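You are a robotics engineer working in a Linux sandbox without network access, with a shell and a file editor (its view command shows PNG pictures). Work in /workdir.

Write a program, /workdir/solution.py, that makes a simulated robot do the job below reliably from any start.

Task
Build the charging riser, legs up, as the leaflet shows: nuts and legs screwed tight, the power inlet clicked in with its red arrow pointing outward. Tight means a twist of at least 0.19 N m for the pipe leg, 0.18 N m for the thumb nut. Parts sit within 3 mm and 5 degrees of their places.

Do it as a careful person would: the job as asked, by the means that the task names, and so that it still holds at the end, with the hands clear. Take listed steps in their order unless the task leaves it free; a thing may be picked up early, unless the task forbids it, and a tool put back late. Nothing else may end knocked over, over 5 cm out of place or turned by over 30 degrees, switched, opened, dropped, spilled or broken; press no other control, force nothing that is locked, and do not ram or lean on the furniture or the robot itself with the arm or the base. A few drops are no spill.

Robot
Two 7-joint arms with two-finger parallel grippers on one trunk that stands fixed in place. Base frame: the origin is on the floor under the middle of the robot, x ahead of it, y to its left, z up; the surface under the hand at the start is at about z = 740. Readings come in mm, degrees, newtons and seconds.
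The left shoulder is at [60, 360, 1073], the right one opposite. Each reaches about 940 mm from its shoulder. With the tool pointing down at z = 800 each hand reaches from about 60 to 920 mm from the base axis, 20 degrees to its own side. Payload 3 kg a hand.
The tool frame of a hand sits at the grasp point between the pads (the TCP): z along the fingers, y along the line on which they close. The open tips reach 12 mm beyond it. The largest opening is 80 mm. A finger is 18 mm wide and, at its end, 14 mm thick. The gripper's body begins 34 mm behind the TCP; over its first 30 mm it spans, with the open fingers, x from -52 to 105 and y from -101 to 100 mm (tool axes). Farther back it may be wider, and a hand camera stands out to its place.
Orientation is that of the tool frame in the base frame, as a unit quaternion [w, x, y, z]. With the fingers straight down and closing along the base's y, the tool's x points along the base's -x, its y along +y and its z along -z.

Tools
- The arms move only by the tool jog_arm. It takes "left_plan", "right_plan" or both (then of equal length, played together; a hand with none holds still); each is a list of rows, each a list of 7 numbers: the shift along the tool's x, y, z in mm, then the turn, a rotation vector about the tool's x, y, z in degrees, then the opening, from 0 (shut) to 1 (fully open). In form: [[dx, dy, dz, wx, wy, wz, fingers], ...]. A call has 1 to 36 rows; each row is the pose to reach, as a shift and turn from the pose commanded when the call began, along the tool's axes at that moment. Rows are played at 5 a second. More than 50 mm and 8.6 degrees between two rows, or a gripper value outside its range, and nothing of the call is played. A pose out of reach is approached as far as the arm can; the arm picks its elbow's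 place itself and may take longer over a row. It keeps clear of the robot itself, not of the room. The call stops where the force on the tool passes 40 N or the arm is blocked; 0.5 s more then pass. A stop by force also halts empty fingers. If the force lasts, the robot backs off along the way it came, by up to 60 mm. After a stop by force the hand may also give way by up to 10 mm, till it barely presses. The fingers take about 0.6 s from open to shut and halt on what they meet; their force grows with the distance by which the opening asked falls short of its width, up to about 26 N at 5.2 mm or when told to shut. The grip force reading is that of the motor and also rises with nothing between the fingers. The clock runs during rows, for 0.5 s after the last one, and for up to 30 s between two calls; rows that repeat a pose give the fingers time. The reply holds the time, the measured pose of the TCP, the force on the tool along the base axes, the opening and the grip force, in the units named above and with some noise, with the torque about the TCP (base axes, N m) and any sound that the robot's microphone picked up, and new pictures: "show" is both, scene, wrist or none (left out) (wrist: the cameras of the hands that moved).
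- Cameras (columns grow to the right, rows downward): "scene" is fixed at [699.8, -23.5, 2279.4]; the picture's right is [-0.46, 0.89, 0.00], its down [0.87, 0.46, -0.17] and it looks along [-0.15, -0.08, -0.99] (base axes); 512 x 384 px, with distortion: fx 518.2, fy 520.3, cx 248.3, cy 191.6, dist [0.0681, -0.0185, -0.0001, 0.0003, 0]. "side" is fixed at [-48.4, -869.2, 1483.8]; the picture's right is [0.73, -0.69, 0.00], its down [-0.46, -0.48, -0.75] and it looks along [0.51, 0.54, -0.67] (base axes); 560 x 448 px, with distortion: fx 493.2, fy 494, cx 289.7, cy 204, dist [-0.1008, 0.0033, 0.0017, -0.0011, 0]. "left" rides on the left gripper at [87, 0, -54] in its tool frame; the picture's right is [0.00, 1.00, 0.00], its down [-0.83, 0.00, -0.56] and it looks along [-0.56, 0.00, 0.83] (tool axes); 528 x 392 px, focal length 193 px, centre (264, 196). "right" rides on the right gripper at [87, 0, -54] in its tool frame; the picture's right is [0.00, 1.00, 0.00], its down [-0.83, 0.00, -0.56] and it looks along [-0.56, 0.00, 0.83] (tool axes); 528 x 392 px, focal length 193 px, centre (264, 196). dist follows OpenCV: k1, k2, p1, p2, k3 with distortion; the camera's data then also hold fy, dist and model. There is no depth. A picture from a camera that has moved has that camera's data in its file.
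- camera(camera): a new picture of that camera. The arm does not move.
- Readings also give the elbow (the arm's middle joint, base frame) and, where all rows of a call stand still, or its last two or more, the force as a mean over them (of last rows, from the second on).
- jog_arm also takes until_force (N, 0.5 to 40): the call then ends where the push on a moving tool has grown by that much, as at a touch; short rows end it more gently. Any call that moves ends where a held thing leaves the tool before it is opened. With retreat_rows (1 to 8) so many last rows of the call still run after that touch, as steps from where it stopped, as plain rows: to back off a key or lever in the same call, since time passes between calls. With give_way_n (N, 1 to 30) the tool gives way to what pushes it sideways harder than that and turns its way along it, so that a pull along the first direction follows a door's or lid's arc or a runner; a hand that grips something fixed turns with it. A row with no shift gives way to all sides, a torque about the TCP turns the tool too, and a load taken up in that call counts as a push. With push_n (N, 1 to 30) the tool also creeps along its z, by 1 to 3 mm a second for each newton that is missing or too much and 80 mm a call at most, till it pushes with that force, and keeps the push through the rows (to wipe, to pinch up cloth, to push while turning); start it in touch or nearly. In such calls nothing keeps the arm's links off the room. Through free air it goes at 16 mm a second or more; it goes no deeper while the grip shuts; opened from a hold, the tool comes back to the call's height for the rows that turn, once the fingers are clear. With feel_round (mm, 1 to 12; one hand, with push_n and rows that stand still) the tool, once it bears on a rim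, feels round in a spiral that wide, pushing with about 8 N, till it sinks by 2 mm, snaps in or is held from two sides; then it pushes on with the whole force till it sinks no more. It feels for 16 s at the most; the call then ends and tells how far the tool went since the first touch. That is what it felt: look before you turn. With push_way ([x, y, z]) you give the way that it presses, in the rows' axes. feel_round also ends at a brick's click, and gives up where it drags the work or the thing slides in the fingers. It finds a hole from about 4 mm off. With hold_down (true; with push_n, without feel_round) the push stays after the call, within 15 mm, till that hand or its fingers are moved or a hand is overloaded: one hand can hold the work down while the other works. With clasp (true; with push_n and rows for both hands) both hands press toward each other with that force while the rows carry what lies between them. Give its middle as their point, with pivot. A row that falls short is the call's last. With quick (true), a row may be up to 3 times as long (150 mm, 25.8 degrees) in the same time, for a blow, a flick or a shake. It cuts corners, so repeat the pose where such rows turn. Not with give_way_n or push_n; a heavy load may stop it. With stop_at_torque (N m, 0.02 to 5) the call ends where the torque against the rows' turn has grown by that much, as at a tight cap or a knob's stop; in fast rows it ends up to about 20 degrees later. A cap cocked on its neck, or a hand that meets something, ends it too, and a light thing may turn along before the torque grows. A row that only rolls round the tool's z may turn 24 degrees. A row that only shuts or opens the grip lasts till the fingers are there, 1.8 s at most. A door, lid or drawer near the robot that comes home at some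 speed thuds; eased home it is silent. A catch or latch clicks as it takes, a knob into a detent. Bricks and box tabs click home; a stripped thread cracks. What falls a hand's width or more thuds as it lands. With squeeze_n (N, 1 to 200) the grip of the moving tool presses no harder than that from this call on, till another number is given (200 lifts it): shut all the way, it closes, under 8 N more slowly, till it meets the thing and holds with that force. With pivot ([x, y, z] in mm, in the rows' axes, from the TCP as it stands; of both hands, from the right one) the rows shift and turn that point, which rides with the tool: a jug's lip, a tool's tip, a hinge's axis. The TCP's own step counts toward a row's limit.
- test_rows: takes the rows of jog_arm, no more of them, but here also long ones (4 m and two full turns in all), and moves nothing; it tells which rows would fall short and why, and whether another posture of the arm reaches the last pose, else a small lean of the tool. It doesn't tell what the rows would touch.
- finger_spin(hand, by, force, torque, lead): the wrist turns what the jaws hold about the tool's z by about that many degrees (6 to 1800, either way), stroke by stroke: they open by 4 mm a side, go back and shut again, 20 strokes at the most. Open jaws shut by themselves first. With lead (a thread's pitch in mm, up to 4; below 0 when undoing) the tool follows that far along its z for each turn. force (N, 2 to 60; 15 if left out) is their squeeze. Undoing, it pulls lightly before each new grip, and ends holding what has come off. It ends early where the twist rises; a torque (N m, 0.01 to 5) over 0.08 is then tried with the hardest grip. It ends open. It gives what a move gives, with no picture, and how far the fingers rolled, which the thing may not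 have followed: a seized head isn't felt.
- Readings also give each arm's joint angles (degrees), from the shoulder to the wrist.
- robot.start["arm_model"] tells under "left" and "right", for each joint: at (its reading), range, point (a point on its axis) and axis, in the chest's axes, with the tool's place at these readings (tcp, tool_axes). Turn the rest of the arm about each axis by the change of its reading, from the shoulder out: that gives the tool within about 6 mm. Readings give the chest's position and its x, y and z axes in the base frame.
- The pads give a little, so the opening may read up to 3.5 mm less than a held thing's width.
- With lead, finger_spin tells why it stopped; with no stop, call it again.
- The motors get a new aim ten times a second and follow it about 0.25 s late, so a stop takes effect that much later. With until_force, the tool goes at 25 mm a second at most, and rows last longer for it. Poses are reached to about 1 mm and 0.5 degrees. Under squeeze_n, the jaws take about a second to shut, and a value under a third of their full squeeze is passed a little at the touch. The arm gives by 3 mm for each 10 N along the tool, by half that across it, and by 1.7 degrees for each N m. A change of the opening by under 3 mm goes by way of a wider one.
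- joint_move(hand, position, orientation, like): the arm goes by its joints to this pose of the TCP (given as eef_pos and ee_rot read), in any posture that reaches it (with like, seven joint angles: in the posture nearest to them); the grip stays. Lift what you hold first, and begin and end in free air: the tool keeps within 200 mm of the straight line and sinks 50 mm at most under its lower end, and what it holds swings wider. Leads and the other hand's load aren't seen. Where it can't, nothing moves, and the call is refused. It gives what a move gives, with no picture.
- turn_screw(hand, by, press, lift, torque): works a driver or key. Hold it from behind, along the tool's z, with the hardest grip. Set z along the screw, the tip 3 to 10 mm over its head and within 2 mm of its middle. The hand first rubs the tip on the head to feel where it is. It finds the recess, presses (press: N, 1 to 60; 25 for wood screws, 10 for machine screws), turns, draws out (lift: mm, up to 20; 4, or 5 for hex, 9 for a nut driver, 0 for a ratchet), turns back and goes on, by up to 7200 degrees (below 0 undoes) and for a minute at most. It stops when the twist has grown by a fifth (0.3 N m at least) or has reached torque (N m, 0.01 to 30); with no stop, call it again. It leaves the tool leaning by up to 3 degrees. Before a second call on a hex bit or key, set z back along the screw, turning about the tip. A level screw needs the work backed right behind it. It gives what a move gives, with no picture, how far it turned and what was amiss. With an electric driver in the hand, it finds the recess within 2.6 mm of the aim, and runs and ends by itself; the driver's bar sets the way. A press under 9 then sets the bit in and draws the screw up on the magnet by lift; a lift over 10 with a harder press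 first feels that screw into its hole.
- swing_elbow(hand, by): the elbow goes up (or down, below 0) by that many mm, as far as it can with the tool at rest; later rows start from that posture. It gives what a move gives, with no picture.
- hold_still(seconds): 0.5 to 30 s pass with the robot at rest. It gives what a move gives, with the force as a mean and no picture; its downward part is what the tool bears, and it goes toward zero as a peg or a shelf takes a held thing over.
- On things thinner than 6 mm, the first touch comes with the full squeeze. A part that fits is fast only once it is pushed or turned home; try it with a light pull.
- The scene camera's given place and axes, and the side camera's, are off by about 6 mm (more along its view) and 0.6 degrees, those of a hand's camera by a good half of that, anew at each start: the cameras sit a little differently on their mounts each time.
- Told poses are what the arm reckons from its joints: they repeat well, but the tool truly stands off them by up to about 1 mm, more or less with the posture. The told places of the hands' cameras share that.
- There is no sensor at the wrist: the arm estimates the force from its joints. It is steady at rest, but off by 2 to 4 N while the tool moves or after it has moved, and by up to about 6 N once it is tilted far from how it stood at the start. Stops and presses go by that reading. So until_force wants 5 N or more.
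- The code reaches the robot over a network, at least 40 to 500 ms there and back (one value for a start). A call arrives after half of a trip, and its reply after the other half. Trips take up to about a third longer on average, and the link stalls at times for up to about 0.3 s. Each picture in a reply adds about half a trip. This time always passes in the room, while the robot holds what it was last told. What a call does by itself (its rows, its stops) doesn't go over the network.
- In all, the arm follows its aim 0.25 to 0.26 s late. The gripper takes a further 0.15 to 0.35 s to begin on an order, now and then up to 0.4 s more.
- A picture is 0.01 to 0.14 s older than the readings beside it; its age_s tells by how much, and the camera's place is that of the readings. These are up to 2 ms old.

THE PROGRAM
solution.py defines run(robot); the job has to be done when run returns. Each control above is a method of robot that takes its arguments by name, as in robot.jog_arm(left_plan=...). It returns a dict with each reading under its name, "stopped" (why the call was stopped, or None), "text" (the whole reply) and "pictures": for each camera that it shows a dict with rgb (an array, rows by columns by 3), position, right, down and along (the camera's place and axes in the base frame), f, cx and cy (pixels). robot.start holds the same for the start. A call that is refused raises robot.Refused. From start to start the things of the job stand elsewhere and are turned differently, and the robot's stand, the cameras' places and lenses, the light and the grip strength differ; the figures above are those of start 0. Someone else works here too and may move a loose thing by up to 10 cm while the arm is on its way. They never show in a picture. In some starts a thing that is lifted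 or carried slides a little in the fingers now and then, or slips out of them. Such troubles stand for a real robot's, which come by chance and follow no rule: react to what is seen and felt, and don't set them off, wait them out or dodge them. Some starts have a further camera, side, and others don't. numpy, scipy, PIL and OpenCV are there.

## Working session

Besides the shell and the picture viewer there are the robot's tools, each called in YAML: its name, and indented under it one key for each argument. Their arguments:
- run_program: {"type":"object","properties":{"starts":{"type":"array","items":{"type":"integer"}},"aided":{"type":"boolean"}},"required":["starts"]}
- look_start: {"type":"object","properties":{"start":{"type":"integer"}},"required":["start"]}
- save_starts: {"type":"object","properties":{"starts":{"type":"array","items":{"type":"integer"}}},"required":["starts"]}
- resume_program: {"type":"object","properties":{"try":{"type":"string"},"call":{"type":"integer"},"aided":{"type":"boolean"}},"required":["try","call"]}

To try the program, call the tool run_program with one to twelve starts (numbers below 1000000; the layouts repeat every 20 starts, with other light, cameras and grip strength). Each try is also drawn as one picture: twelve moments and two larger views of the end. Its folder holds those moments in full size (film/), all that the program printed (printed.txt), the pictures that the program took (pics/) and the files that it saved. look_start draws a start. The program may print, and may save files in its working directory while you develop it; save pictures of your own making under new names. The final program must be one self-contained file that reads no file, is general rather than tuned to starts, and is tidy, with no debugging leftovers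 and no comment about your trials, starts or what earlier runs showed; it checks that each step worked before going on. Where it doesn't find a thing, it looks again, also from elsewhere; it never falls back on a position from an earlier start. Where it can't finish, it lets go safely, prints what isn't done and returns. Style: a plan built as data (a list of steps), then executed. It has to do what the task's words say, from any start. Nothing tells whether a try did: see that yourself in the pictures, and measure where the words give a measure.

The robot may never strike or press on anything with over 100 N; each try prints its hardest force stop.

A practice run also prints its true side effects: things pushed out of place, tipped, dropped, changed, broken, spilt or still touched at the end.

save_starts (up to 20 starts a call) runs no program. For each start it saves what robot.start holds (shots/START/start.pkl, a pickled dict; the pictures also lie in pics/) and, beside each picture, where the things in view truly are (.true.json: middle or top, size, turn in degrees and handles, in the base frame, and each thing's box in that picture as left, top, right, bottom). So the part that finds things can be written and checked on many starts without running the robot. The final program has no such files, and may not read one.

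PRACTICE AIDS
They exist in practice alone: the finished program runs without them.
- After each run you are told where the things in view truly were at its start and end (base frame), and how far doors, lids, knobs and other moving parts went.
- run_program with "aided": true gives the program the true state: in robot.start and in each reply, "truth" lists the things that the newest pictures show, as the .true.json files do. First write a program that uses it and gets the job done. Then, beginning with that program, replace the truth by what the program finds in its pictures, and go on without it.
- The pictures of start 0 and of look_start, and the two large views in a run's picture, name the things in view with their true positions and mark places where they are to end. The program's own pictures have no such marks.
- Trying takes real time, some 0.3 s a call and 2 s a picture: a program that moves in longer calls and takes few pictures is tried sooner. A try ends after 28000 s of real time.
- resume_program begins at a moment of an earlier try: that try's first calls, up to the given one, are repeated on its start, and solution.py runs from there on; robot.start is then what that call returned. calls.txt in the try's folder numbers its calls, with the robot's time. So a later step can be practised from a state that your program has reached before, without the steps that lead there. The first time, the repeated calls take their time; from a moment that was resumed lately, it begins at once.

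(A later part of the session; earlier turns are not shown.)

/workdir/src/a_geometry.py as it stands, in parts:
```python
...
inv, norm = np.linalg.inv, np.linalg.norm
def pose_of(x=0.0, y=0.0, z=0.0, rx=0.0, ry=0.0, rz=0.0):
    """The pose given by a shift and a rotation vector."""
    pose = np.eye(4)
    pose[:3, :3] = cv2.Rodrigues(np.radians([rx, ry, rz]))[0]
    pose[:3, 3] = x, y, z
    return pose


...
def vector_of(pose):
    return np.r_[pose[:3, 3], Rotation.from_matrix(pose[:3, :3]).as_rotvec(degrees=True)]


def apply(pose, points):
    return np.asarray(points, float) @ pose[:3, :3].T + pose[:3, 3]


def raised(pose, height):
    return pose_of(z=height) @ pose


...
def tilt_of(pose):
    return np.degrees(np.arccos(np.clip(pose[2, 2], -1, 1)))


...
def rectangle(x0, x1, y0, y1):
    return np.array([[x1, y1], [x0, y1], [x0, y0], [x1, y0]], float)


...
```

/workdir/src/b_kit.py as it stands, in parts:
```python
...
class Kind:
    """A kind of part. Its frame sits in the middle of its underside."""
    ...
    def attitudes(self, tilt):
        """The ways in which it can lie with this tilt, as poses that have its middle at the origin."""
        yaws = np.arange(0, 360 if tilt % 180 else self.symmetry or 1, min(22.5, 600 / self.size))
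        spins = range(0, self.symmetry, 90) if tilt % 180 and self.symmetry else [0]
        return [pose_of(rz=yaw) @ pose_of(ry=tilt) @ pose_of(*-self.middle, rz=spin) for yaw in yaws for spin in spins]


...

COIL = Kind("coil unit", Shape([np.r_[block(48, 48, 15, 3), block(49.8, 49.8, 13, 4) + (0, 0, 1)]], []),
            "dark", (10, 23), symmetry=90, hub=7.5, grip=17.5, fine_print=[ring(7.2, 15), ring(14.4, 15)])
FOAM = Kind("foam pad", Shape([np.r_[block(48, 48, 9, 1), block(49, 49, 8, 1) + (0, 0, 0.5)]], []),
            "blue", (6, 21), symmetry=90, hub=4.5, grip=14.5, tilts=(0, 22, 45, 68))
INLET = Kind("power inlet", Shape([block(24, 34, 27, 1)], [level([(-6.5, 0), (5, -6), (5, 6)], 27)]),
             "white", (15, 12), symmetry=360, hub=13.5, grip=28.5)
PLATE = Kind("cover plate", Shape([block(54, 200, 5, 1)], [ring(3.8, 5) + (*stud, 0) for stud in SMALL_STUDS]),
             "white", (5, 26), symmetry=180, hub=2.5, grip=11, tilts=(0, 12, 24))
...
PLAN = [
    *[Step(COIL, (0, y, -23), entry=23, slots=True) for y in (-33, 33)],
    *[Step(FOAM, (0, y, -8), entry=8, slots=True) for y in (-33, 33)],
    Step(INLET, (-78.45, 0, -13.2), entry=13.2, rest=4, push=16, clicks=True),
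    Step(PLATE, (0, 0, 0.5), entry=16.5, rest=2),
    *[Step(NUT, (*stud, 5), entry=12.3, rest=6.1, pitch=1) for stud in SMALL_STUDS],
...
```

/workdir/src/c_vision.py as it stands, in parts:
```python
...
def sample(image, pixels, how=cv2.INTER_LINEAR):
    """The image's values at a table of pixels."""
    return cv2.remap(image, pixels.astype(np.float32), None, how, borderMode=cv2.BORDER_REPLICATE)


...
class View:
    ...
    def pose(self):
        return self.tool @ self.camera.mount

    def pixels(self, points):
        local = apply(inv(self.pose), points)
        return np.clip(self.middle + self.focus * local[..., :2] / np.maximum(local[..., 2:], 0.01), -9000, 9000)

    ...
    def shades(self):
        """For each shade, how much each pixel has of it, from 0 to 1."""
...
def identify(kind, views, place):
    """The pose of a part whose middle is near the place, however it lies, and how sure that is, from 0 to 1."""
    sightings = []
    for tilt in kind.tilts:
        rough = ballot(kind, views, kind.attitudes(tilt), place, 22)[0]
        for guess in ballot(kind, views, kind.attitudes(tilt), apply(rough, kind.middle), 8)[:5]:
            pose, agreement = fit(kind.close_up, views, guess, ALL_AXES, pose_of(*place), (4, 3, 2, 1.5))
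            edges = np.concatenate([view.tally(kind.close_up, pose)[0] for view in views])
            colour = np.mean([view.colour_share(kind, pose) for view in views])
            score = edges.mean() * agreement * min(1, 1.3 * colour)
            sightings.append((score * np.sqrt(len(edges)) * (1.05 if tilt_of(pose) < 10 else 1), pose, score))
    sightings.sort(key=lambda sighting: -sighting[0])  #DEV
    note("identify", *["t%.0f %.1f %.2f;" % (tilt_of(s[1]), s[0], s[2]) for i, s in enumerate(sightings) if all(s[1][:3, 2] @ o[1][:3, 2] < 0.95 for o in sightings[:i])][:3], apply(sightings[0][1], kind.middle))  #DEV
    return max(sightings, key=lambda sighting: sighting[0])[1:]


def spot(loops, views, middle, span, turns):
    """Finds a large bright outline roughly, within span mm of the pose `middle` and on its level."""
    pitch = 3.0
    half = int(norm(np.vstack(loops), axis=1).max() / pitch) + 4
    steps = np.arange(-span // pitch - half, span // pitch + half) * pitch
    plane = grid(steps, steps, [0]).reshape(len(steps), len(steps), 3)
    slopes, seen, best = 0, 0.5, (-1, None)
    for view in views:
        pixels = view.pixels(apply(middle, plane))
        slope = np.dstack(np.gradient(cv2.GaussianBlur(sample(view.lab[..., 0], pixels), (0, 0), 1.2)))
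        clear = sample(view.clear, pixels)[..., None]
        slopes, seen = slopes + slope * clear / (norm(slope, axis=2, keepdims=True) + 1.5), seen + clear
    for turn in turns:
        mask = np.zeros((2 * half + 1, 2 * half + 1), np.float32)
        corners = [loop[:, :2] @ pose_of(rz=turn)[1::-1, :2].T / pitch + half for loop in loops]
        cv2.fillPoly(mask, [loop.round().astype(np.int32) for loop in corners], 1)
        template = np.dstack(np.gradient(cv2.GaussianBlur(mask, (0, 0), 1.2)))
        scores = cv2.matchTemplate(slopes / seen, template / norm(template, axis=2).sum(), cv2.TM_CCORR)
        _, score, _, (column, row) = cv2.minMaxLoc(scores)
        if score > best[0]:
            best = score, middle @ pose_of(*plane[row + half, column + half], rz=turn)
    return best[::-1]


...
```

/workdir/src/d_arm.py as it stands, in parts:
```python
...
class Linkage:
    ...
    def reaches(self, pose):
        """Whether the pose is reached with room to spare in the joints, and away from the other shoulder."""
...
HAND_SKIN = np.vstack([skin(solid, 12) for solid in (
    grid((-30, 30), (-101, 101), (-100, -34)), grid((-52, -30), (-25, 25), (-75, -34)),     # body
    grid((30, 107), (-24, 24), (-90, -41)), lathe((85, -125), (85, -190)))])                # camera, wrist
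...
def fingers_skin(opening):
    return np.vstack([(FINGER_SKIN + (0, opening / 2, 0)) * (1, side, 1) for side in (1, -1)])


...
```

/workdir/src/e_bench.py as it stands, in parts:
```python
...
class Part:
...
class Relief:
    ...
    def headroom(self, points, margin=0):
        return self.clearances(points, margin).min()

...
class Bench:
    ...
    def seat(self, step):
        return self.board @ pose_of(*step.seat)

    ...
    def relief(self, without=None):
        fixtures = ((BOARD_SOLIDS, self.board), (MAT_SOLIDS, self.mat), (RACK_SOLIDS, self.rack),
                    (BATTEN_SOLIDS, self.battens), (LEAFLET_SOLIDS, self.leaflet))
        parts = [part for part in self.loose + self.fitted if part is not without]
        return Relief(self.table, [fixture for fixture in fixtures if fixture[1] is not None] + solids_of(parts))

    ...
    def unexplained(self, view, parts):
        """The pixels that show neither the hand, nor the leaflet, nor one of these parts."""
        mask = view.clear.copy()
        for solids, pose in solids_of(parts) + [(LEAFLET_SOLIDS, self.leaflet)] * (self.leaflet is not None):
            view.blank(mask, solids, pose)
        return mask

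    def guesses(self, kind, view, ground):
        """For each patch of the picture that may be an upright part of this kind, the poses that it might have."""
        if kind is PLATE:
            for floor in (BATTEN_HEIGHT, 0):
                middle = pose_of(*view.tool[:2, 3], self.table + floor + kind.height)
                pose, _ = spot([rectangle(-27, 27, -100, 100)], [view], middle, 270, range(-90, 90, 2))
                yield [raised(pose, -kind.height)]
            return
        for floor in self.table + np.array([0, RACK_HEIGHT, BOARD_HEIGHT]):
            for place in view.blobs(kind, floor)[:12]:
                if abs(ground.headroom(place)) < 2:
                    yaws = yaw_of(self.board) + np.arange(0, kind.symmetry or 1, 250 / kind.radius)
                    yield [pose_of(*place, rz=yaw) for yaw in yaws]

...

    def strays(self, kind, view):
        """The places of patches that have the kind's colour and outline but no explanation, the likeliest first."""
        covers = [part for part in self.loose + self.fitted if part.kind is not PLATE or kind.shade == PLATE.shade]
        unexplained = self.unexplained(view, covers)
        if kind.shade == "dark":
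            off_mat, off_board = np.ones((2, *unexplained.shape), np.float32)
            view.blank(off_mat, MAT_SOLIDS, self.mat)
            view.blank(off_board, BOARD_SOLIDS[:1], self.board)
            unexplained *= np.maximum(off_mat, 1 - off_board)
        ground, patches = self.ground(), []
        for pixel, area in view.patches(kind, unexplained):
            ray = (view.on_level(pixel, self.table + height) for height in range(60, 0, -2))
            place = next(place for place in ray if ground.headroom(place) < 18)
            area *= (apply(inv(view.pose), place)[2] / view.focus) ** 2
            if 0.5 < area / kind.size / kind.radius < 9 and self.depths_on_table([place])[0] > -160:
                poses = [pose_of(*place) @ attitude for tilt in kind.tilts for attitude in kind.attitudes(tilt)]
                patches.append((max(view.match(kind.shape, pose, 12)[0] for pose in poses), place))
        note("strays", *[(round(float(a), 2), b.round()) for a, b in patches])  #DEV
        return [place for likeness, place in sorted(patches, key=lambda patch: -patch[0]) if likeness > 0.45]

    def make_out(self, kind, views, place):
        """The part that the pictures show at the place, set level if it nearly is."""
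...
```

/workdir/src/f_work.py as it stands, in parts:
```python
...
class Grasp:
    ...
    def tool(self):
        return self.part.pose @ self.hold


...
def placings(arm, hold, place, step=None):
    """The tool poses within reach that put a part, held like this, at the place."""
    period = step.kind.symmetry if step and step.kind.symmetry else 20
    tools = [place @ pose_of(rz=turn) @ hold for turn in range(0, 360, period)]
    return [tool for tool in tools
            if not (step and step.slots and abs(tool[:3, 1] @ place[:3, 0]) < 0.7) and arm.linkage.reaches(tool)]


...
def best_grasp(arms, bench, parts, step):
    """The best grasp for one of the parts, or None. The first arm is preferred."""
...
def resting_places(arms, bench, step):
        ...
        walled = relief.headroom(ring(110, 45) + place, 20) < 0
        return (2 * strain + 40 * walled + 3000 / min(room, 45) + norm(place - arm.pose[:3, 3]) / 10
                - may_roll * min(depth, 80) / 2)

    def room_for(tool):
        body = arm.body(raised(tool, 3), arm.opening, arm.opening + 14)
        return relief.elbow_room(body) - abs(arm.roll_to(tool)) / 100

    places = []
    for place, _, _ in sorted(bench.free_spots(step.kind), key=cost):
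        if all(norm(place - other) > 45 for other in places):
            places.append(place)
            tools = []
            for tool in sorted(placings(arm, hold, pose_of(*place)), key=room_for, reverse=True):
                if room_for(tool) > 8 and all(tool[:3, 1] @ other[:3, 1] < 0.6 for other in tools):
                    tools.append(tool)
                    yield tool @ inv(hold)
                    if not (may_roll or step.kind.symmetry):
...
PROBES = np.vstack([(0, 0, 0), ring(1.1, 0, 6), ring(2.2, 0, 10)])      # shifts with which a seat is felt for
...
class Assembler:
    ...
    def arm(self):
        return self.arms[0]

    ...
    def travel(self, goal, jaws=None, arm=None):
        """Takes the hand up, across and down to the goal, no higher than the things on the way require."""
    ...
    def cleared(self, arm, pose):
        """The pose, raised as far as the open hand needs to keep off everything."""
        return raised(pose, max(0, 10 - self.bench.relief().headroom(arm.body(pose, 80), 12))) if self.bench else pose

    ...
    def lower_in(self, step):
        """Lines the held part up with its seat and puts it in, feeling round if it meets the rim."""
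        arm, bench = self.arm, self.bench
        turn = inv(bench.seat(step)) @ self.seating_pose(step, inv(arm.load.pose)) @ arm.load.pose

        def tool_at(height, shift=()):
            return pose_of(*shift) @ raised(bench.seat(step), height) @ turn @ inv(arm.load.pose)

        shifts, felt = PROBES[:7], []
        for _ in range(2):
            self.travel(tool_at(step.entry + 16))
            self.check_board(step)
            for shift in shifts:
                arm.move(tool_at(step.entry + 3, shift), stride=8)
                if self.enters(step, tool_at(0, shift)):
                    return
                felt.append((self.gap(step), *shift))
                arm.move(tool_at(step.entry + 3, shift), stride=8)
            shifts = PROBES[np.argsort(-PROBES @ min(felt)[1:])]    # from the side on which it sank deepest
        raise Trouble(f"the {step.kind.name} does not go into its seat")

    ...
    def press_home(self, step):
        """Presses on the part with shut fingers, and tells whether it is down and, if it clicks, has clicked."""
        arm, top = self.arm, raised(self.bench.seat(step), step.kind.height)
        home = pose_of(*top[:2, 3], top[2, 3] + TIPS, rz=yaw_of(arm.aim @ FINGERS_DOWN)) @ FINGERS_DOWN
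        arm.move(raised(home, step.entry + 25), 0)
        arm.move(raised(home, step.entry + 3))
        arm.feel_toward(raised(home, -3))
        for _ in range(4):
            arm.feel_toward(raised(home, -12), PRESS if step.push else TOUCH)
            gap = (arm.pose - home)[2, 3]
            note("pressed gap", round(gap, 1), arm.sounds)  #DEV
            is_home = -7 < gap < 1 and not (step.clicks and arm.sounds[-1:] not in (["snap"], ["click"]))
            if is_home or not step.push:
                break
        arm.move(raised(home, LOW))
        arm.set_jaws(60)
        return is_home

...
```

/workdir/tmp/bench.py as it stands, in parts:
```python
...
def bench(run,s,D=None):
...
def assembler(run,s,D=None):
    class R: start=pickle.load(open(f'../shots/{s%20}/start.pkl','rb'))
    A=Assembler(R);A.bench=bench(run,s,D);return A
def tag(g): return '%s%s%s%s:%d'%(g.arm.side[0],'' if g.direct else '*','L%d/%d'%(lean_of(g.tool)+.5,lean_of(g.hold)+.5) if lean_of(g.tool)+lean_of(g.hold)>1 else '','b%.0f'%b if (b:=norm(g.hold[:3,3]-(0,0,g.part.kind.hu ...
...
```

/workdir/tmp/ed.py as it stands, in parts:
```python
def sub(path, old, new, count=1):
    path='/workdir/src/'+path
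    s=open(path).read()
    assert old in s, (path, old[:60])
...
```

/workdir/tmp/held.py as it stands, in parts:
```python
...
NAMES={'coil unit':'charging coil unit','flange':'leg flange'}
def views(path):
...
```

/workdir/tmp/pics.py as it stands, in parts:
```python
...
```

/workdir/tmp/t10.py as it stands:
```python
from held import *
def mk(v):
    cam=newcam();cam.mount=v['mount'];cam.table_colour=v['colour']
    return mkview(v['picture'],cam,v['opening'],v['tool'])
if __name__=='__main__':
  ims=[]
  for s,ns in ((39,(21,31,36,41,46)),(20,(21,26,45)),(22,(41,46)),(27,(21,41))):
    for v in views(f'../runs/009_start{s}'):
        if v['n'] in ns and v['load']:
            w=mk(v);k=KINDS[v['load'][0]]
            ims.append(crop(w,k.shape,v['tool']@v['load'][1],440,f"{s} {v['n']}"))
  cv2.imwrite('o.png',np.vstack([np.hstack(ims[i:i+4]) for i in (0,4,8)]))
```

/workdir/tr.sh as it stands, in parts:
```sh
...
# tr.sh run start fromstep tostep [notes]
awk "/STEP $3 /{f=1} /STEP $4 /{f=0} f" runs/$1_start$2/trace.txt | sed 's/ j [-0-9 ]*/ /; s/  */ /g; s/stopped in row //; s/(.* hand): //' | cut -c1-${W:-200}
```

```bash
cd /workdir/tmp && python pics.py 019:41:55,56,57 019:43:94,95,96 019:50:69,70,71; cd ..; awk '/STEP [0-9]* cover/{f=1} /STEP [0-9]* thumb/{f=0} f' runs/019_start43/trace.txt | sed 's/ j [-0-9 ]*/ /; s/  */ /g; s/stopped in row //; s/(.* hand): //' | grep -v " view " | cut -c1-170 | sed -n 28,100p
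```

```text
## identify t16 23.2 0.82; [ 516.94 -244.74 788.65]
## examined cover plate [ 516.94 -244.74 788.65] tilt 16 score 0.82
## grasp cover plate right [ 515.05 -243.26 796.81 -13.84 -9.32 35.64] hold [11.] 0 62.000000000000014 False 55.0
343 616.7 r jog n=15 515.4 -243.0 937.2 y36.7 t16.5 F 0 1 -1 tw-0.01 o61.9 
344 617.7 r jog n=2 514.5 -243.5 907.0 y36.5 t16.5 F 0 0 0 tw-0.03 o61.9 
## look cover plate 110 [ 0.32 -0.38 -0.06 -0.01 -0. -0.03] 0.91
346 619.6 r jog n=2 514.4 -243.4 906.9 y36.5 t16.3 F 0 0 0 tw-0.13 o61.9 
347 620.8 r jog n=3 514.9 -243.8 841.4 y36.5 t16.5 F 0 0 0 tw0.04 o61.9 
## look cover plate 45 [-0.34 0.3 0.07 0.01 0. 0.04] 0.88
## height [ 0.14 -0.14 0.14 0.01 0. 0.02] 0.94
349 621.8 r jog n=1 509.8 -239.6 820.9 y36.5 t16.5 F -1 0 0 tw-0.00 o61.9 
350 624.5 r jog n=10 until=8 514.0 -242.5 800.5 y36.5 t16.4 F 0 0 0 tw-0.02 o61.9 10 TOUCH; 
351 625.5 r jog n=2 514.1 -242.6 801.3 y36.5 t16.4 F 0 0 0 tw-0.10 o61.9 
352 627.2 r jog n=1 514.1 -242.6 801.3 y36.5 t16.5 F 0 -1 -1 tw-0.09 o53.5 
## gripped [ 0.3 1.22 4.31 0.01 0.14 -0.04] 0.45
354 628.6 r jog n=3 513.7 -242.4 830.9 y36.5 t16.4 F 0 0 -2 tw-0.15 o53.5 
355 630.1 r jog n=4 515.1 -242.9 832.9 y36.5 t16.4 F -1 -1 -2 tw0.08 o53.5 
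356 631.1 r jog n=2 515.1 -243.2 818.9 y36.5 t16.4 F 0 1 -2 tw-0.05 o53.5 
## load [-0.31 -1.13 0.73 0. -0.37 0. ] 0.86 0.56 0.47 TURNED
## set down [ 517.42 -245.2 786.26 -3.26 -16.72 -53.72] tilt 16 lean 16
358 632.1 r jog n=1 514.0 -242.6 810.2 y36.5 t16.2 F 0 1 0 tw0.09 o53.5 
359 634.0 r jog n=5 until=8 514.1 -242.6 800.7 y36.5 t16.2 F 0 -1 0 tw-0.02 o53.5 5 TOUCH; 
360 635.2 r jog n=1 514.0 -242.4 800.7 y36.5 t16.7 F 0 0 0 tw-0.10 o67.5 
361 636.6 r jog n=4 513.8 -242.5 855.9 y36.5 t16.7 F -1 0 0 tw-0.03 o67.5 
## examine cover plate [ 516.87 -244.76 788.65]
362 641.9 r jog n=23 516.9 -244.6 937.2 y-165.7 t0.2 F -1 1 0 tw-0.06 o80.1 
364 645.1 r jog n=12 516.9 -244.2 937.3 y104.0 t0.2 F -1 0 -2 tw-0.09 o80.1 
366 648.2 r jog n=12 517.0 -244.9 937.4 y14.3 t0.2 F 0 0 -1 tw-0.08 o80.1 
368 651.4 r jog n=12 516.9 -244.5 937.1 y-75.9 t0.2 F -1 0 0 tw-0.07 o80.1 
## identify t16 23.7 0.84; t22 1.6 0.05; [ 516.42 -244.69 788.68]
## examined cover plate [ 516.42 -244.69 788.68] tilt 16 score 0.84
## grasp cover plate right [ 514.52 -243.23 796.84 -13.75 -9.41 35.83] hold [11.] 0 62.000000000000014 False 54.9
370 667.8 r jog n=15 514.8 -243.0 937.2 y36.6 t16.2 F -1 0 0 tw-0.15 o61.9 
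371 668.8 r jog n=2 515.1 -243.3 906.7 y36.5 t16.2 F -1 1 0 tw0.04 o61.9 
## look cover plate 110 [-0.1 -0.03 0.03 0.01 0. 0.03] 0.91
373 670.7 r jog n=2 515.0 -243.2 906.7 y36.5 t16.2 F -1 0 -1 tw-0.00 o61.9 
374 672.0 r jog n=3 514.4 -243.8 841.0 y36.8 t16.4 F -1 0 -1 tw-0.09 o61.9 
## look cover plate 45 [-0.05 0.05 0.01 -0.01 -0. -0.04] 0.89
## height [ 0.03 -0.03 -0.02 0.01 0. 0.04] 0.97
376 673.0 r jog n=1 509.2 -238.5 820.8 y36.8 t16.5 F -1 0 0 tw-0.05 o61.9 
377 675.7 r jog n=10 until=8 513.9 -243.0 800.3 y36.8 t16.3 F 0 -1 1 tw0.01 o61.9 10 TOUCH; 
378 676.7 r jog n=2 513.8 -242.9 801.2 y36.8 t16.4 F 0 0 -1 tw-0.06 o61.9 
379 678.4 r jog n=1 513.7 -242.8 801.1 y36.8 t16.4 F -1 0 -1 tw-0.08 o53.5 
## gripped [ 0.76 1.14 4.06 -0.02 -0.08 0.02] 0.42
381 679.8 r jog n=3 513.4 -242.9 830.8 y36.7 t16.4 F -1 -1 -2 tw-0.13 o53.5 
382 681.2 r jog n=4 514.6 -242.4 832.8 y36.8 t16.4 F -1 0 -1 tw-0.02 o53.5 
383 682.2 r jog n=2 514.9 -242.3 819.3 y36.8 t16.4 F 0 0 -2 tw-0.06 o53.5 
## load [-0.34 -1. 0.76 0. -0.33 -0. ] 0.9 0.43 0.45 TURNED
## set down [ 516.9 -244.98 786.28 -3.13 -16.72 -53.55] tilt 16 lean 16
385 683.5 r jog n=1 513.8 -242.1 809.2 y36.8 t16.2 F 0 0 -2 tw-0.04 o53.5 
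386 685.1 r jog n=5 until=8 514.1 -242.0 800.8 y36.8 t16.3 F 0 -1 3 tw0.01 o53.5 
387 686.9 r jog n=1 514.1 -241.9 800.9 y36.8 t16.2 F -1 0 0 tw-0.07 o67.5 
388 688.3 r jog n=4 514.0 -242.0 853.2 y36.8 t16.2 F 0 0 0 tw-0.06 o67.5 
## examine cover plate [ 516.34 -244.55 788.68]
389 693.6 r jog n=23 516.2 -244.3 936.9 y-165.7 t0.3 F -1 0 -1 tw-0.03 o80.1 
391 696.8 r jog n=12 516.3 -244.4 936.7 y104.2 t0.3 F -1 0 0 tw-0.06 o80.1 
393 700.0 r jog n=12 516.3 -244.2 936.9 y14.1 t0.1 F -1 0 0 tw-0.10 o80.1 
395 703.2 r jog n=12 516.0 -244.1 937.0 y-75.9 t0.2 F -1 -1 0 tw0.06 o80.1 
## identify t17 24.0 0.85; [ 516.87 -244.1 788.25]
## examined cover plate [ 516.87 -244.1 788.25] tilt 17 score 0.85
## grasp cover plate right [ 515.66 -242.09 796.42 -15.86 -3.74 35.29] hold [10.95] 6 62.000000000000014 False 61.0
397 720.2 r jog n=15 515.4 -242.1 936.7 y35.4 t16.1 F -1 0 -1 tw-0.08 o61.9 
398 721.2 r jog n=2 515.8 -241.9 906.1 y35.4 t16.1 F -1 0 0 tw-0.01 o61.9 
## look cover plate 110 [ 0.04 -0.46 0.03 -0.01 -0. -0.02] 0.9
400 723.1 r jog n=2 515.0 -242.3 906.2 y35.4 t16.1 F 0 -1 0 tw-0.07 o61.9 
401 724.3 r jog n=3 515.3 -242.4 841.2 y35.4 t16.1 F 0 -1 0 tw-0.01 o61.9 
## look cover plate 45 [-0.01 0.5 -0.04 -0.02 -0. -0.06] 0.88
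## height [ 0.08 -0.23 0.45 0.01 0. 0.02] 0.93
403 725.2 r jog n=1 511.9 -236.1 819.8 y35.4 t16.1 F 0 0 -2 tw-0.03 o61.9 
404 727.8 r jog n=10 until=8 515.9 -240.8 801.8 y35.3 t16.0 F 0 1 1 tw-0.07 o61.9 10 TOUCH; 
## TROUBLE the hand met something beside the cover plate
405 729.4 r jog n=5 514.6 -241.2 840.9 y35.4 t16.1 F 0 0 -1 tw-0.22 o61.9 
## examine cover plate [ 516.92 -244.1 788.25]
```

View /workdir/tmp/o.png

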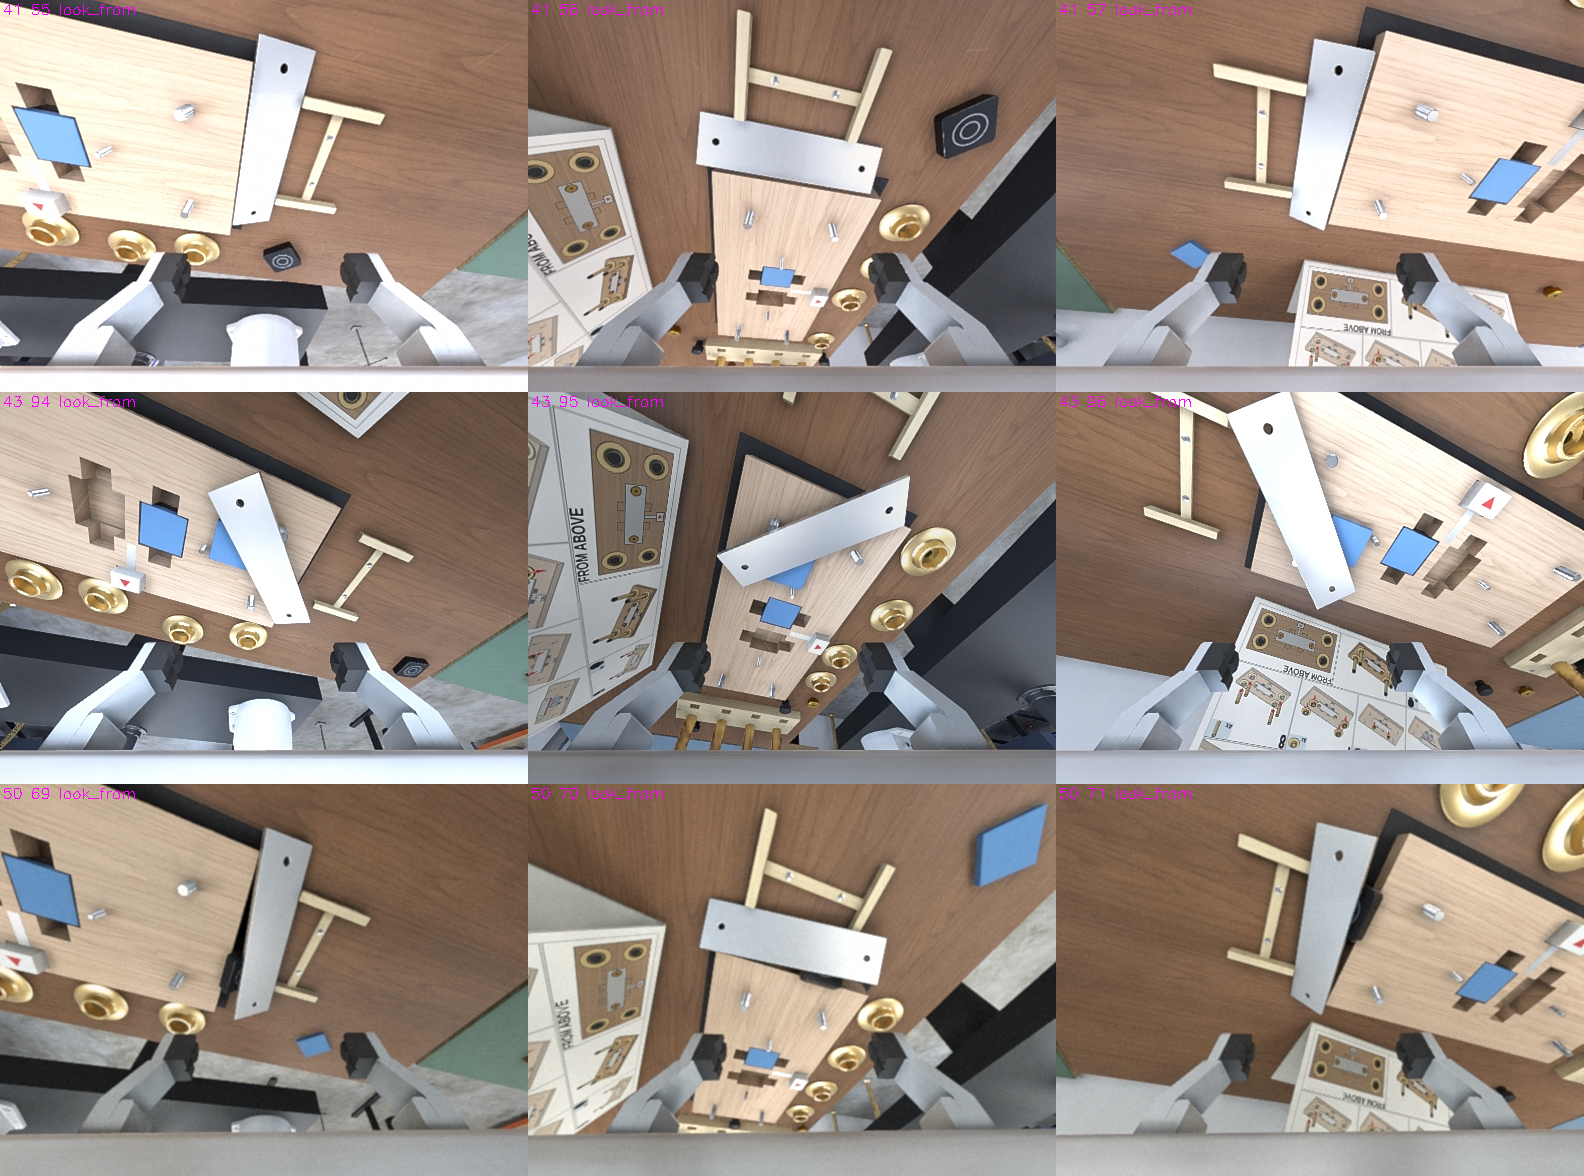

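```bash
cd /workdir && cp -r src src_bak4 && cat tmp/ed.py && cat > tmp/t34.py <<'EOF'
# patch middles, old vs level rectangle, on views that had a strays call
from t10 import *
import re
def level(v,px,z):
    rays=np.insert(px-v.middle,2,v.focus,axis=-1)@v.pose[:3,:3].T
    return v.pose[:3,3]+rays*(z-v.pose[2,3])/rays[...,2:]
R={}
for path in sorted(p for a in sys.argv[1:] for p in glob.glob(f'../runs/{a}_*')):
    want={}
    for l in open(path+'/trace.txt'):
        if l.startswith('## STEP'): k=' '.join(l.split('(')[0].split()[3:])
        elif ' view ' in l and not l.startswith('##'): n=int(l.split()[2])
        elif l.startswith('## strays'): want[n]=k
    if not want: continue
    first=None
    for v in views(path):
        if v['n'] not in want or not v['truth']: continue
        kind=KINDS[want[v['n']]];w=mk(v)
        shade = w.shades.get(f"deep {kind.shade}", w.shades[kind.shade])
        mask = np.uint8(cv2.blur(shade, (3, 3)) * cv2.erode(w.clear, np.ones((5, 5))) > 0.5)
        for operation, size in ((cv2.MORPH_OPEN, 2), (cv2.MORPH_CLOSE, 9), (cv2.MORPH_OPEN, 5)):
            mask = cv2.morphologyEx(mask, operation, np.ones((size, size)))
        _,lab,boxes,mid=cv2.connectedComponentsWithStats(mask)
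        for t in v['truth']:
            if t['name']!=NAMES.get(kind.name,kind.name) or (t['tilt']<5 and kind is not PLATE): continue
            c=np.array(t['centre']);px=w.pixels(c).round().astype(int)
            if not(0<=px[0]<528 and 0<=px[1]<392) or not w.clear[px[1],px[0]]: continue
            l=lab[px[1],px[0]]
            if not l: R.setdefault(kind.name,[]).append((path[8:],v['n'],-1,-1,0));continue
            P=level(w,np.argwhere(lab==l)[:,::-1],c[2])
            rc=cv2.minAreaRect(np.float32(P[:,:2]))
            R.setdefault(kind.name,[]).append((path[8:],v['n'],norm(level(w,mid[l],c[2])-c),norm(rc[0]-c[:2]),rc[1]))
for k,r in R.items():
    a=np.array([x[2:4] for x in r]);ok=a[:,0]>=0
    print(k,len(r),'missing',(~ok).sum(),'old',np.percentile(a[ok,0],[25,50,75,90]),'new',np.percentile(a[ok,1],[25,50,75,90]))
for x in R['cover plate']: print(x[0],x[1],'%.0f %.0f'%x[2:4],np.round(x[4]),end=' | ')
EOF
cd tmp && time python t34.py 018 019 020 023
```

```text
def sub(path, old, new, count=1):
    path='/workdir/src/'+path
    s=open(path).read()
    assert old in s, (path, old[:60])
    open(path,'w').write(s.replace(old,new,count))
def between(path, first, last, new):
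    path='/workdir/src/'+path
    s=open(path).read()
    i=s.index(first); j=s.index(last,i+1)
    open(path,'w').write(s[:i]+new+s[j:])
G,K,V,A,B,W='a_geometry.py','b_kit.py','c_vision.py','d_arm.py','e_bench.py','f_work.py'
cover plate 39 missing 0 old [12.98 20.06 25.9  30.56] new [ 7.2  11.85 33.12 37.34]
foot glide 1 missing 0 old [2.91 2.91 2.91 2.91] new [6.82 6.82 6.82 6.82]
019_start41 49 131 147 [202. 428.] | 019_start43 93 29 12 [204.  78.] | 019_start46 54 18 44 [235. 136.] | 019_start46 55 26 13 [150. 189.] | 019_start46 56 29 4 [197.  63.] | 019_start46 57 11 14 [224.  69.] | 019_start50 67 23 10 [221.  48.] | 019_start50 68 1 7 [217.  59.] | 019_start50 84 25 10 [221.  49.] | 019_start50 85 1 7 [218.  62.] | 019_start50 98 25 10 [220.  51.] | 019_start50 99 2 7 [217.  62.] | 019_start50 100 30 4 [209.  52.] | 019_start50 101 7 1 [212.  41.] | 019_start50 106 18 6 [206.  43.] | 019_start50 107 15 32 [148.  52.] | 019_start50 128 24 10 [221.  50.] | 019_start50 129 1 6 [218.  62.] | 023_start65 83 23 39 [225. 123.] | 023_start65 84 18 39 [232. 123.] | 023_start65 85 21 35 [230. 129.] | 023_start65 86 26 34 [225. 130.] | 023_start65 87 14 33 [228. 136.] | 023_start65 88 7 4 [202.  47.] | 023_start65 91 12 33 [242. 146.] | 023_start65 95 18 37 [233. 129.] | 023_start65 96 15 13 [230.  84.] | 023_start65 97 23 24 [118. 143.] | 023_start65 98 15 6 [143. 219.] | 023_start65 103 26 8 [143. 237.] | 023_start65 104 29 9 [268. 102.] | 023_start65 105 34 10 [284.  76.] | 023_start65 106 33 11 [135. 270.] | 023_start65 107 9 4 [145. 191.] | 023_start65 108 14 36 [230. 122.] | 023_start65 113 20 34 [252. 122.] | 023_start65 115 11 14 [230.  63.] | 023_start65 116 23 15 [129. 257.] | 023_start65 117 49 37 [255. 127.] | 
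real	0m1.929s
user	0m1.628s
sys	0m0.464s
```

```bash
cd /workdir/tmp && cat > t35.py <<'EOF'
# plate leads by spot on the white shade
from bench import *
for a in sys.argv[1:]:
    run,s=a.split(':');path=f'../runs/{run}_start{s}';D={v['n']:v for v in views(path)};b=bench(run,int(s),D)
    want=[]
    for l in open(path+'/trace.txt'):
        if l.startswith('## STEP'): k=' '.join(l.split('(')[0].split()[3:])
        elif ' view ' in l and not l.startswith('##'): n=int(l.split()[2])
        elif l.startswith('## strays') and k=='cover plate': want.append(n)
    print(a,end=': ')
    for n in want[:14]:
        v=D[n];w=mk(v);t=[t for t in v['truth'] if t['name']=='cover plate']
        c=np.array(t[0]['centre']) if t else np.zeros(3)
        out=[]
        for mode in (0,1):
            u=copy.copy(w)
            if mode: u.lab=np.dstack([40*w.shades['white']]*3)
            u.clear=b.unexplained(w,[])
            pose,score=max((spot([rectangle(-27,27,-100,100)],[u],pose_of(*w.tool[:2,3],b.table+f),270,range(-90,90,3)) for f in (12,28,44)),key=lambda r:r[1])
            out.append('%.0f/%.2f'%(norm(pose[:3,3]-c),score))
        print(n,*out,end=' | ',flush=True)
    print()
EOF
time python t35.py 019:41 019:43 019:46 019:50 023:65
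```

```text
019:41: 49 158/0.32 1/0.46 | 
019:43: 93 35/0.46 4/0.50 | 
019:46: 54 35/0.45 9/0.48 | 55 20/0.47 20/0.50 | 56 18/0.44 7/0.49 | 57 7/0.39 7/0.49 | 
019:50: 67 374/0.33 12/0.41 | 68 12/0.44 8/0.51 | 84 172/0.32 12/0.46 | 85 13/0.47 7/0.51 | 98 13/0.33 12/0.46 | 99 14/0.46 6/0.51 | 100 11/0.40 11/0.50 | 101 68/0.28 12/0.34 | 106 159/0.39 15/0.26 | 107 232/0.29 13/0.36 | 128 13/0.33 12/0.46 | 129 13/0.47 7/0.51 | 
023:65: 83 220/0.41 32/0.46 | 84 152/0.34 33/0.44 | 85 38/0.47 4/0.49 | 86 16/0.47 1/0.50 | 87 19/0.48 2/0.47 | 88 96/0.35 38/0.26 | 89 621/0.21 647/0.24 | 90 137/0.34 590/0.22 | 91 384/0.36 5/0.35 | 92 406/0.37 302/0.18 | 93 408/0.31 763/0.23 | 94 405/0.34 525/0.24 | 95 35/0.45 2/0.49 | 96 126/0.37 28/0.33 | 
real	1m55.994s
user	1m55.345s
sys	0m0.352s
```

```bash
cd /workdir/tmp && cat > e1.py <<'EOF'
from ed import *
sub(V,'''def spot(loops, views, middle, span, turns):
    """Finds a large bright outline roughly, within span mm of the pose `middle` and on its level."""''','''def spot(loops, views, middle, span, turns, shade=None):
    """Finds a large outline roughly, bright or of this shade, within span mm of the pose `middle` and on its level."""''')
sub(V,'''        slope = np.dstack(np.gradient(cv2.GaussianBlur(sample(view.lab[..., 0], pixels), (0, 0), 1.2)))''','''        image = 15 * view.shades[shade] if shade else view.lab[..., 0]
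        slope = np.dstack(np.gradient(cv2.GaussianBlur(sample(image, pixels), (0, 0), 1.2)))''')
sub(V,"kind.attitudes(tilt), place, 22)[0]","kind.attitudes(tilt), place, max(22, kind.radius / 3))[0]")
sub(K,'''
COIL = Kind(''','''PLATE_OUTLINE = [rectangle(-27, 27, -100, 100)]

COIL = Kind(''')
sub(B,"spot([rectangle(-27, 27, -100, 100)], [view]","spot(PLATE_OUTLINE, [view]")
sub(B,'''    def strays(self, kind, view):
        """The places of patches that have the kind's colour and outline but no explanation, the likeliest first."""
''','''    def stray_plates(self, view):
        """The places at which the plate's outline shows, whatever it has fallen on, the likeliest first."""
        view = copy.copy(view)
        view.clear = self.unexplained(view, [])
        middles = [pose_of(*view.tool[:2, 3], self.table + height) for height in (12, 28, 44)]
        spots = [spot(PLATE_OUTLINE, [view], middle, 270, range(-90, 90, 3), PLATE.shade) for middle in middles]
        return [pose[:3, 3] for pose, score in sorted(spots, key=lambda found: -found[1]) if score > 0.25]

    def strays(self, kind, view):
        """The places of patches that have the kind's colour and outline but no explanation, the likeliest first."""
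        if kind is PLATE:
            return self.stray_plates(view)
''')
sub(W,'''            is_home = -7 < gap < 1 and not (step.clicks and arm.sounds[-1:] not in (["snap"], ["click"]))
''','''            is_home = arm.sounds[-1:] in (["snap"], ["click"]) and abs(gap) < 4 if step.clicks else -7 < gap < 1
''')
EOF
python e1.py && cat > t35.py <<'EOF'
from bench import *
VERBOSE[0]=0
for a in sys.argv[1:]:
    run,s=a.split(':');path=f'../runs/{run}_start{s}';D={v['n']:v for v in views(path)};b=bench(run,int(s),D)
    want=[]
    for l in open(path+'/trace.txt'):
        if l.startswith('## STEP'): k=' '.join(l.split('(')[0].split()[3:])
        elif ' view ' in l and not l.startswith('##'): n=int(l.split()[2])
        elif l.startswith('## strays') and k=='cover plate': want.append(n)
    print(a,end=': ')
    for n in want[:14]:
        v=D[n];w=mk(v);t=[t for t in v['truth'] if t['name']=='cover plate']
        c=np.array(t[0]['centre']) if t else np.zeros(3)
        u=copy.copy(w);u.clear=b.unexplained(w,[])
        r=[spot(PLATE_OUTLINE,[u],pose_of(*w.tool[:2,3],b.table+f),270,range(-90,90,3),'white') for f in (12,28,44)]
        print(n,*['%.0f/%.2f'%(norm(p[:3,3]-c),sc) for p,sc in sorted(r,key=lambda x:-x[1])],end=' | ',flush=True)
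    print()
    if s=='65':
        VERBOSE[0]=1
        for off in (0,20,32):
            t0=time.time();p=b.make_out(PLATE,[mk(D[n]) for n in (79,80,81,82)],c+(-0.4*off,-0.9*off,0));print(c,t[0]['tilt'],vector_of(p.pose),p.pose[2,:3],time.time()-t0)
EOF
time python t35.py 019:41 019:43 019:46 019:50 023:65
```

```text
019:41: 49 1/0.35 17/0.28 357/0.26 | 
019:43: 93 4/0.39 19/0.37 36/0.36 | 
019:46: 54 11/0.37 19/0.37 35/0.36 | 55 20/0.39 5/0.37 37/0.35 | 56 7/0.38 19/0.37 36/0.29 | 57 7/0.38 20/0.34 36/0.29 | 
019:50: 67 12/0.31 6/0.30 22/0.24 | 68 8/0.40 11/0.38 22/0.35 | 84 12/0.35 5/0.33 21/0.27 | 85 7/0.40 13/0.37 22/0.35 | 98 12/0.36 5/0.35 21/0.29 | 99 6/0.40 14/0.37 21/0.36 | 100 11/0.39 5/0.37 21/0.30 | 101 12/0.24 8/0.22 21/0.19 | 106 16/0.20 10/0.19 22/0.18 | 107 13/0.28 5/0.26 22/0.23 | 128 12/0.36 5/0.34 21/0.28 | 129 7/0.40 13/0.37 22/0.36 | 
023:65: 83 32/0.36 220/0.34 15/0.33 | 84 33/0.34 16/0.31 2/0.27 | 85 2/0.38 15/0.37 32/0.34 | 86 1/0.40 16/0.37 32/0.33 | 87 2/0.36 19/0.30 53/0.23 | 88 38/0.20 22/0.18 8/0.17 | 89 621/0.18 647/0.18 667/0.18 | 90 590/0.17 576/0.17 600/0.17 | 91 5/0.26 17/0.22 53/0.21 | 92 302/0.13 293/0.13 309/0.13 | 93 742/0.18 763/0.18 779/0.18 | 94 525/0.18 694/0.17 706/0.17 | 95 2/0.38 19/0.36 50/0.35 | 96 28/0.24 54/0.24 2/0.24 | 
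## identify t23 24.7 0.87; t26 5.1 0.18; [558.64 -89.34 783.09]
## examined cover plate [558.64 -89.34 783.09] tilt 23 score 0.87
[559. -89. 784.] 23 [559.53 -89.74 780.79 -31.01   6.69 152.66] [-0.39 -0.    0.92] 38.719074726104736
## identify t23 24.7 0.87; t17 2.0 0.07; t24 1.3 0.05; [558.64 -89.34 783.09]
## examined cover plate [558.64 -89.34 783.09] tilt 23 score 0.87
[559. -89. 784.] 23 [559.53 -89.74 780.79 -31.01   6.69 152.66] [-0.39 -0.    0.92] 42.237555742263794
## identify t23 24.7 0.87; [558.64 -89.34 783.09]
## examined cover plate [558.64 -89.34 783.09] tilt 23 score 0.87
[559. -89. 784.] 23 [559.53 -89.74 780.79 -31.01   6.69 152.66] [-0.39 -0.    0.92] 41.11250686645508
real	3m30.333s
user	3m20.692s
sys	0m9.021s
```

```bash
cd /workdir/tmp && cat > e2.py <<'EOF'
from ed import *
sub(W,'''    places = []
    for place, _, _ in sorted(bench.free_spots''','''    if step.kind is PLATE and bench.battens is not None:
        yield from (tool @ inv(hold) for tool in sorted(placings(arm, hold, bench.battens, step), key=room_for)[::-1])
    places = []
    for place, _, _ in sorted(bench.free_spots''')
sub(W,'''        shifts, felt = PROBES[:7], []
''','''        if step.kind is PLATE:      # it goes end first between the studs
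            start = pose_of(*(arm.aim - tool_at(0))[:2, 3]) @ tool_at(step.entry + 16)
            self.travel(self.cleared(arm, start) if arm.linkage.reaches(start) else arm.aim)
        shifts, felt = PROBES[:7], []
''')
EOF
python e2.py; cat > t36.py <<'EOF'
from bench import *
A=assembler('023',65);b=A.bench
b.loose=[p for p in b.loose if p.kind not in (COIL,FOAM,INLET,PLATE)];b.fitted=[Part(s.kind,b.seat(s)) for s in PLAN[:5]]
st=PLAN[5]
cases=[pose_of(559.53,-89.74,780.79,-31.01,6.69,152.66)]
for y in (-60,0):
  for r in (-38,-30,-20,20,30,38):
    p=b.board@pose_of(0,y,0,ry=r);cases.append(raised(p,b.board[2,3]-apply(p,PLATE.corners)[:,2].min()))
for p in cases:
    g=best_grasp(A.arms,b,[Part(PLATE,p)],st)
    print(round(tilt_of(p)),g and (tag(g),round(float(b.relief().headroom(apply(g.tool,HAND_SKIN))),1),round(float(b.relief().headroom(apply(g.tool,fingers_skin(g.opening)))),1)))
EOF
python t36.py
```

```text
23 ('lL23/0b5:172', 12.0, -5.6)
38 None
30 ('lL30/0b5:184', 15.9, -7.0)
20 ('lL20/0b5:164', 28.2, -3.9)
20 ('lL20/0b5:164', 27.8, -3.9)
30 ('lL30/0b5:183', 15.2, -7.0)
38 None
38 None
30 ('lL30/0b5:183', 8.0, -7.0)
20 ('lL20/0b5:164', 15.7, -3.9)
20 ('lL20/0b5:164', 27.8, -3.9)
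30 ('lL30/0b5:183', 15.2, -7.0)
38 None
```

```bash
cd /workdir && grep -h -i "push" runs/00[2-9]*/trace.txt runs/00[2-9]*/printed.txt runs/01[0-9]*/trace.txt 2>/dev/null | cut -c1-330 | head -8; grep -h -o "the commanded pose[^;.]*" runs/*/printed.txt runs/*/calls.txt 2>/dev/null | sort | uniq -c; head -5 runs/023_start65/calls.txt; sed -n 274,279p runs/023_start65/calls.txt; cat src/exp9.py; grep -n "dropped on purpose" -A3 runs/019_start41/trace.txt | grep -A3 -m4 "dropped" | tail -4;  grep "DROP" -A4 runs/019_start50/trace.txt | cut -c1-120 | head -30
```

```text
56 122.2 l jog_ar ft_plan=8 push_n=15 [490.6  33.3 903.5] yaw -96.3 tilt 0.2 F [-2.7  0.9  0. ] tw 0.03 o 28.9 [ 19  14  18 129  -7  38 -54]
57 124.7 l jog_ar ft_plan=8 push_n=25 [490.7  32.4 897.5] yaw -96.5 tilt 0.3 F [-7.4  4.3 23.2] tw -0.02 o 28.9 [ 19  14  18 129  -7  37 -54]
72 142.3 r jog n=3 push_=10 feel_=4 527.5 -98.8 764.6 y84.7 t0.3 F 1 -7 7 tw-0.19 o49.3 j 28 31 1 128 -2 21 -54 the right tool went since the first touch: [-1.9, -0.3, -0.5]
136 238.3 r jog n=3 push_=10 feel_=4 447.2 -124.4 784.6 y174.5 t3.0 F -1 2 0 tw-0.06 o33.5 j 10 22 18 143 -15 20 -133 the right tool went since the first touch: [-2.4, 0.0, -13.4] heard: snap stopped in row 3 (right hand): it sank and bears again, or is held from two sides; 
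138 241.6 r jog n=9 push_=18 447.2 -124.3 784.6 y174.4 t3.1 F -7 -2 18 tw-0.05 o33.5 j 10 22 18 143 -15 20 -133
## pushed gap -1.2
55 110.7 r jog n=3 push_=10 feel_=4 523.6 -14.9 765.9 y83.7 t0.8 F 1 0 1 tw-0.01 o49.1 j 19 37 16 119 -20 26 -34 the right tool went since the first touch: [0.4, -1.7, 0.2] stopped in row 3 (right hand): it sank and bears again, or is held from two sides; 
127 228.5 r jog n=9 push_=18 450.5 26.2 786.0 y173.7 t2.5 F -9 -4 18 tw-0.13 o33.2 j 21 32 21 124 -20 29 -116
      8 the commanded pose is now the measured one
      6 the commanded pose is now the measured one']
      5 the commanded pose now lies on the row's line, as far along as the tool got"]
1 0.1 s camera
2 0.3 s camera
3 3.7 s jog_arm
4 4.6 s jog_arm
5 6.0 s jog_arm
274 456.3 s jog_arm
275 459.5 s jog_arm
276 460.6 s jog_arm
277 462.2 s jog_arm
278 467.1 s jog_arm
279 467.1 s camera


def run(robot):
    resumed(robot)
    arms = [Arm(robot, s) for s in ("left", "right")]
    arm = min(arms, key=lambda a: a.opening)
    width, idle, out = arm.opening, [], {}
    def stroke(T, grip):
        arm.set_jaws(width + 8)
        if arm.wrist_room(1) < 100:
            arm.play(rolls(arm.aim, arm.wrist_room(-1)))
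        idle.append(arm.twist)
        g = T - max(0, arm.twist)
        if g > 0.02:
            stopped = arm.play([arm.aim, arm.aim] + rolls(arm.aim, 90), 0 if grip else None, stop_at_torque=float(g))
            out.setdefault((grip, T), []).append(int(stopped))
            return stopped
    for grip, T in ((1, 0.25), (0, 0.06)):
        for _ in range(26):
            r = stroke(round(T, 2), grip)
            if r is not None: T = max(0.03, T + (0.03 if r else -0.03))
    print("idle %.3f sd %.3f" % (np.mean(idle), np.std(idle)), {k: f"{sum(v)}/{len(v)}" for k, v in sorted(out.items())})
    tw = {1: [], -1: []}
    arm.play(rolls(arm.aim, arm.wrist_room(-1) + 60))
    for _ in range(14):
        arm.set_jaws(0); arm.play(rolls(arm.aim, 10, 5)); tw[1].append(arm.twist)
        arm.set_jaws(width + 8); arm.play(rolls(arm.aim, 4, 2)); tw[-1].append(arm.twist)
    print("static held %.3f open %.3f" % (np.mean(tw[1]), np.mean(tw[-1])))
    for t in (0.19, 0.23, 0.27, 0.32):
        r = robot.finger_spin(hand=arm.side, by=60, force=60, torque=t, lead=0.01)
        print(t, [l for l in r["text"].split("\n") if not l.startswith(("left_", "right_", "chest", "time_s", "stops"))])
318:## TROUBLE dropped on purpose
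319-217 388.0 r jog n=5 513.9 -280.4 859.7 y24.7 t0.2 F 2 1 0 tw-0.12 o65.5 j 30 9 -19 145 6 27 -19
320-218 393.8 r jog n=25 513.7 -279.9 951.0 y-169.9 t0.1 F 3 0 0 tw-0.02 o79.6 j 35 -5 -25 143 -3 41 -178
321-219 view 49 look_from
## DROP (np.str_('carry'), 0.5934252290868937) [ 586.5 -177.5  826.3]
56 96.2 r jog n=1 586.4 -177.3 826.2 y51.7 t0.3 F 1 2 0 tw-0.04 o61.4 j 3 26 15 126 -13 30 -23
## TROUBLE dropped on purpose
57 97.8 r jog n=5 586.0 -177.1 866.7 y51.7 t0.3 F 2 -1 2 tw-0.20 o61.4 j 2 20 17 126 -10 35 -25
## grasp coil unit right [ 621.94 -412.31  759.09    0.     -0.     72.57] hold [17.5] 0 67.8 True 5.7
--
## DROP (np.str_('over'), 0.8297861667098704) [622.8 -15.  801. ]
89 141.8 r jog n=1 622.8 -14.9 801.0 y84.3 t0.2 F 2 0 0 tw-0.05 o59.9 j 14 43 19 100 -20 40 -40
## TROUBLE dropped on purpose
90 143.4 r jog n=5 623.0 -14.6 841.1 y84.3 t0.2 F 3 -1 1 tw-0.13 o59.9 j 13 39 21 101 -19 43 -41
## examine foam pad [623.26 -15.53 768.09]
--
## DROP (np.str_('carry'), 0.16633368446412403) [ 731.2 -262.6  870.5]
120 195.9 r jog n=1 731.4 -263.0 870.6 y93.5 t0.1 F 3 -1 1 tw-0.17 o45.2 j 12 36 -5 97 4 47 -87 heard: thud
## TROUBLE dropped on purpose
121 197.5 r jog n=5 731.7 -263.3 909.6 y93.4 t0.1 F 3 -2 2 tw-0.17 o45.2 j 14 33 -6 96 4 51 -88
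122 201.3 r jog n=15 732.4 -263.3 951.2 y-171.6 t0.2 F 2 0 0 tw-0.15 o79.9 j 1 30 9 95 -5 56 -177
--
## DROP (np.str_('carry'), 0.20060643500483194) [ 612.5 -215.2  822.6]
224 421.1 r jog n=1 612.7 -215.0 822.4 y15.5 t0.1 F 2 0 -1 tw-0.17 o65.3 j 25 27 -10 122 9 31 -7
## TROUBLE dropped on purpose
225 422.7 r jog n=5 612.9 -214.8 862.1 y15.5 t0.1 F 3 0 1 tw-0.07 o65.3 j 26 22 -11 123 7 36 -6
226 428.6 r jog n=26 612.9 -214.9 951.8 y-165.1 t0.2 F 1 0 1 tw0.01 o79.9 j 10 12 5 121 -2 46 -179
```

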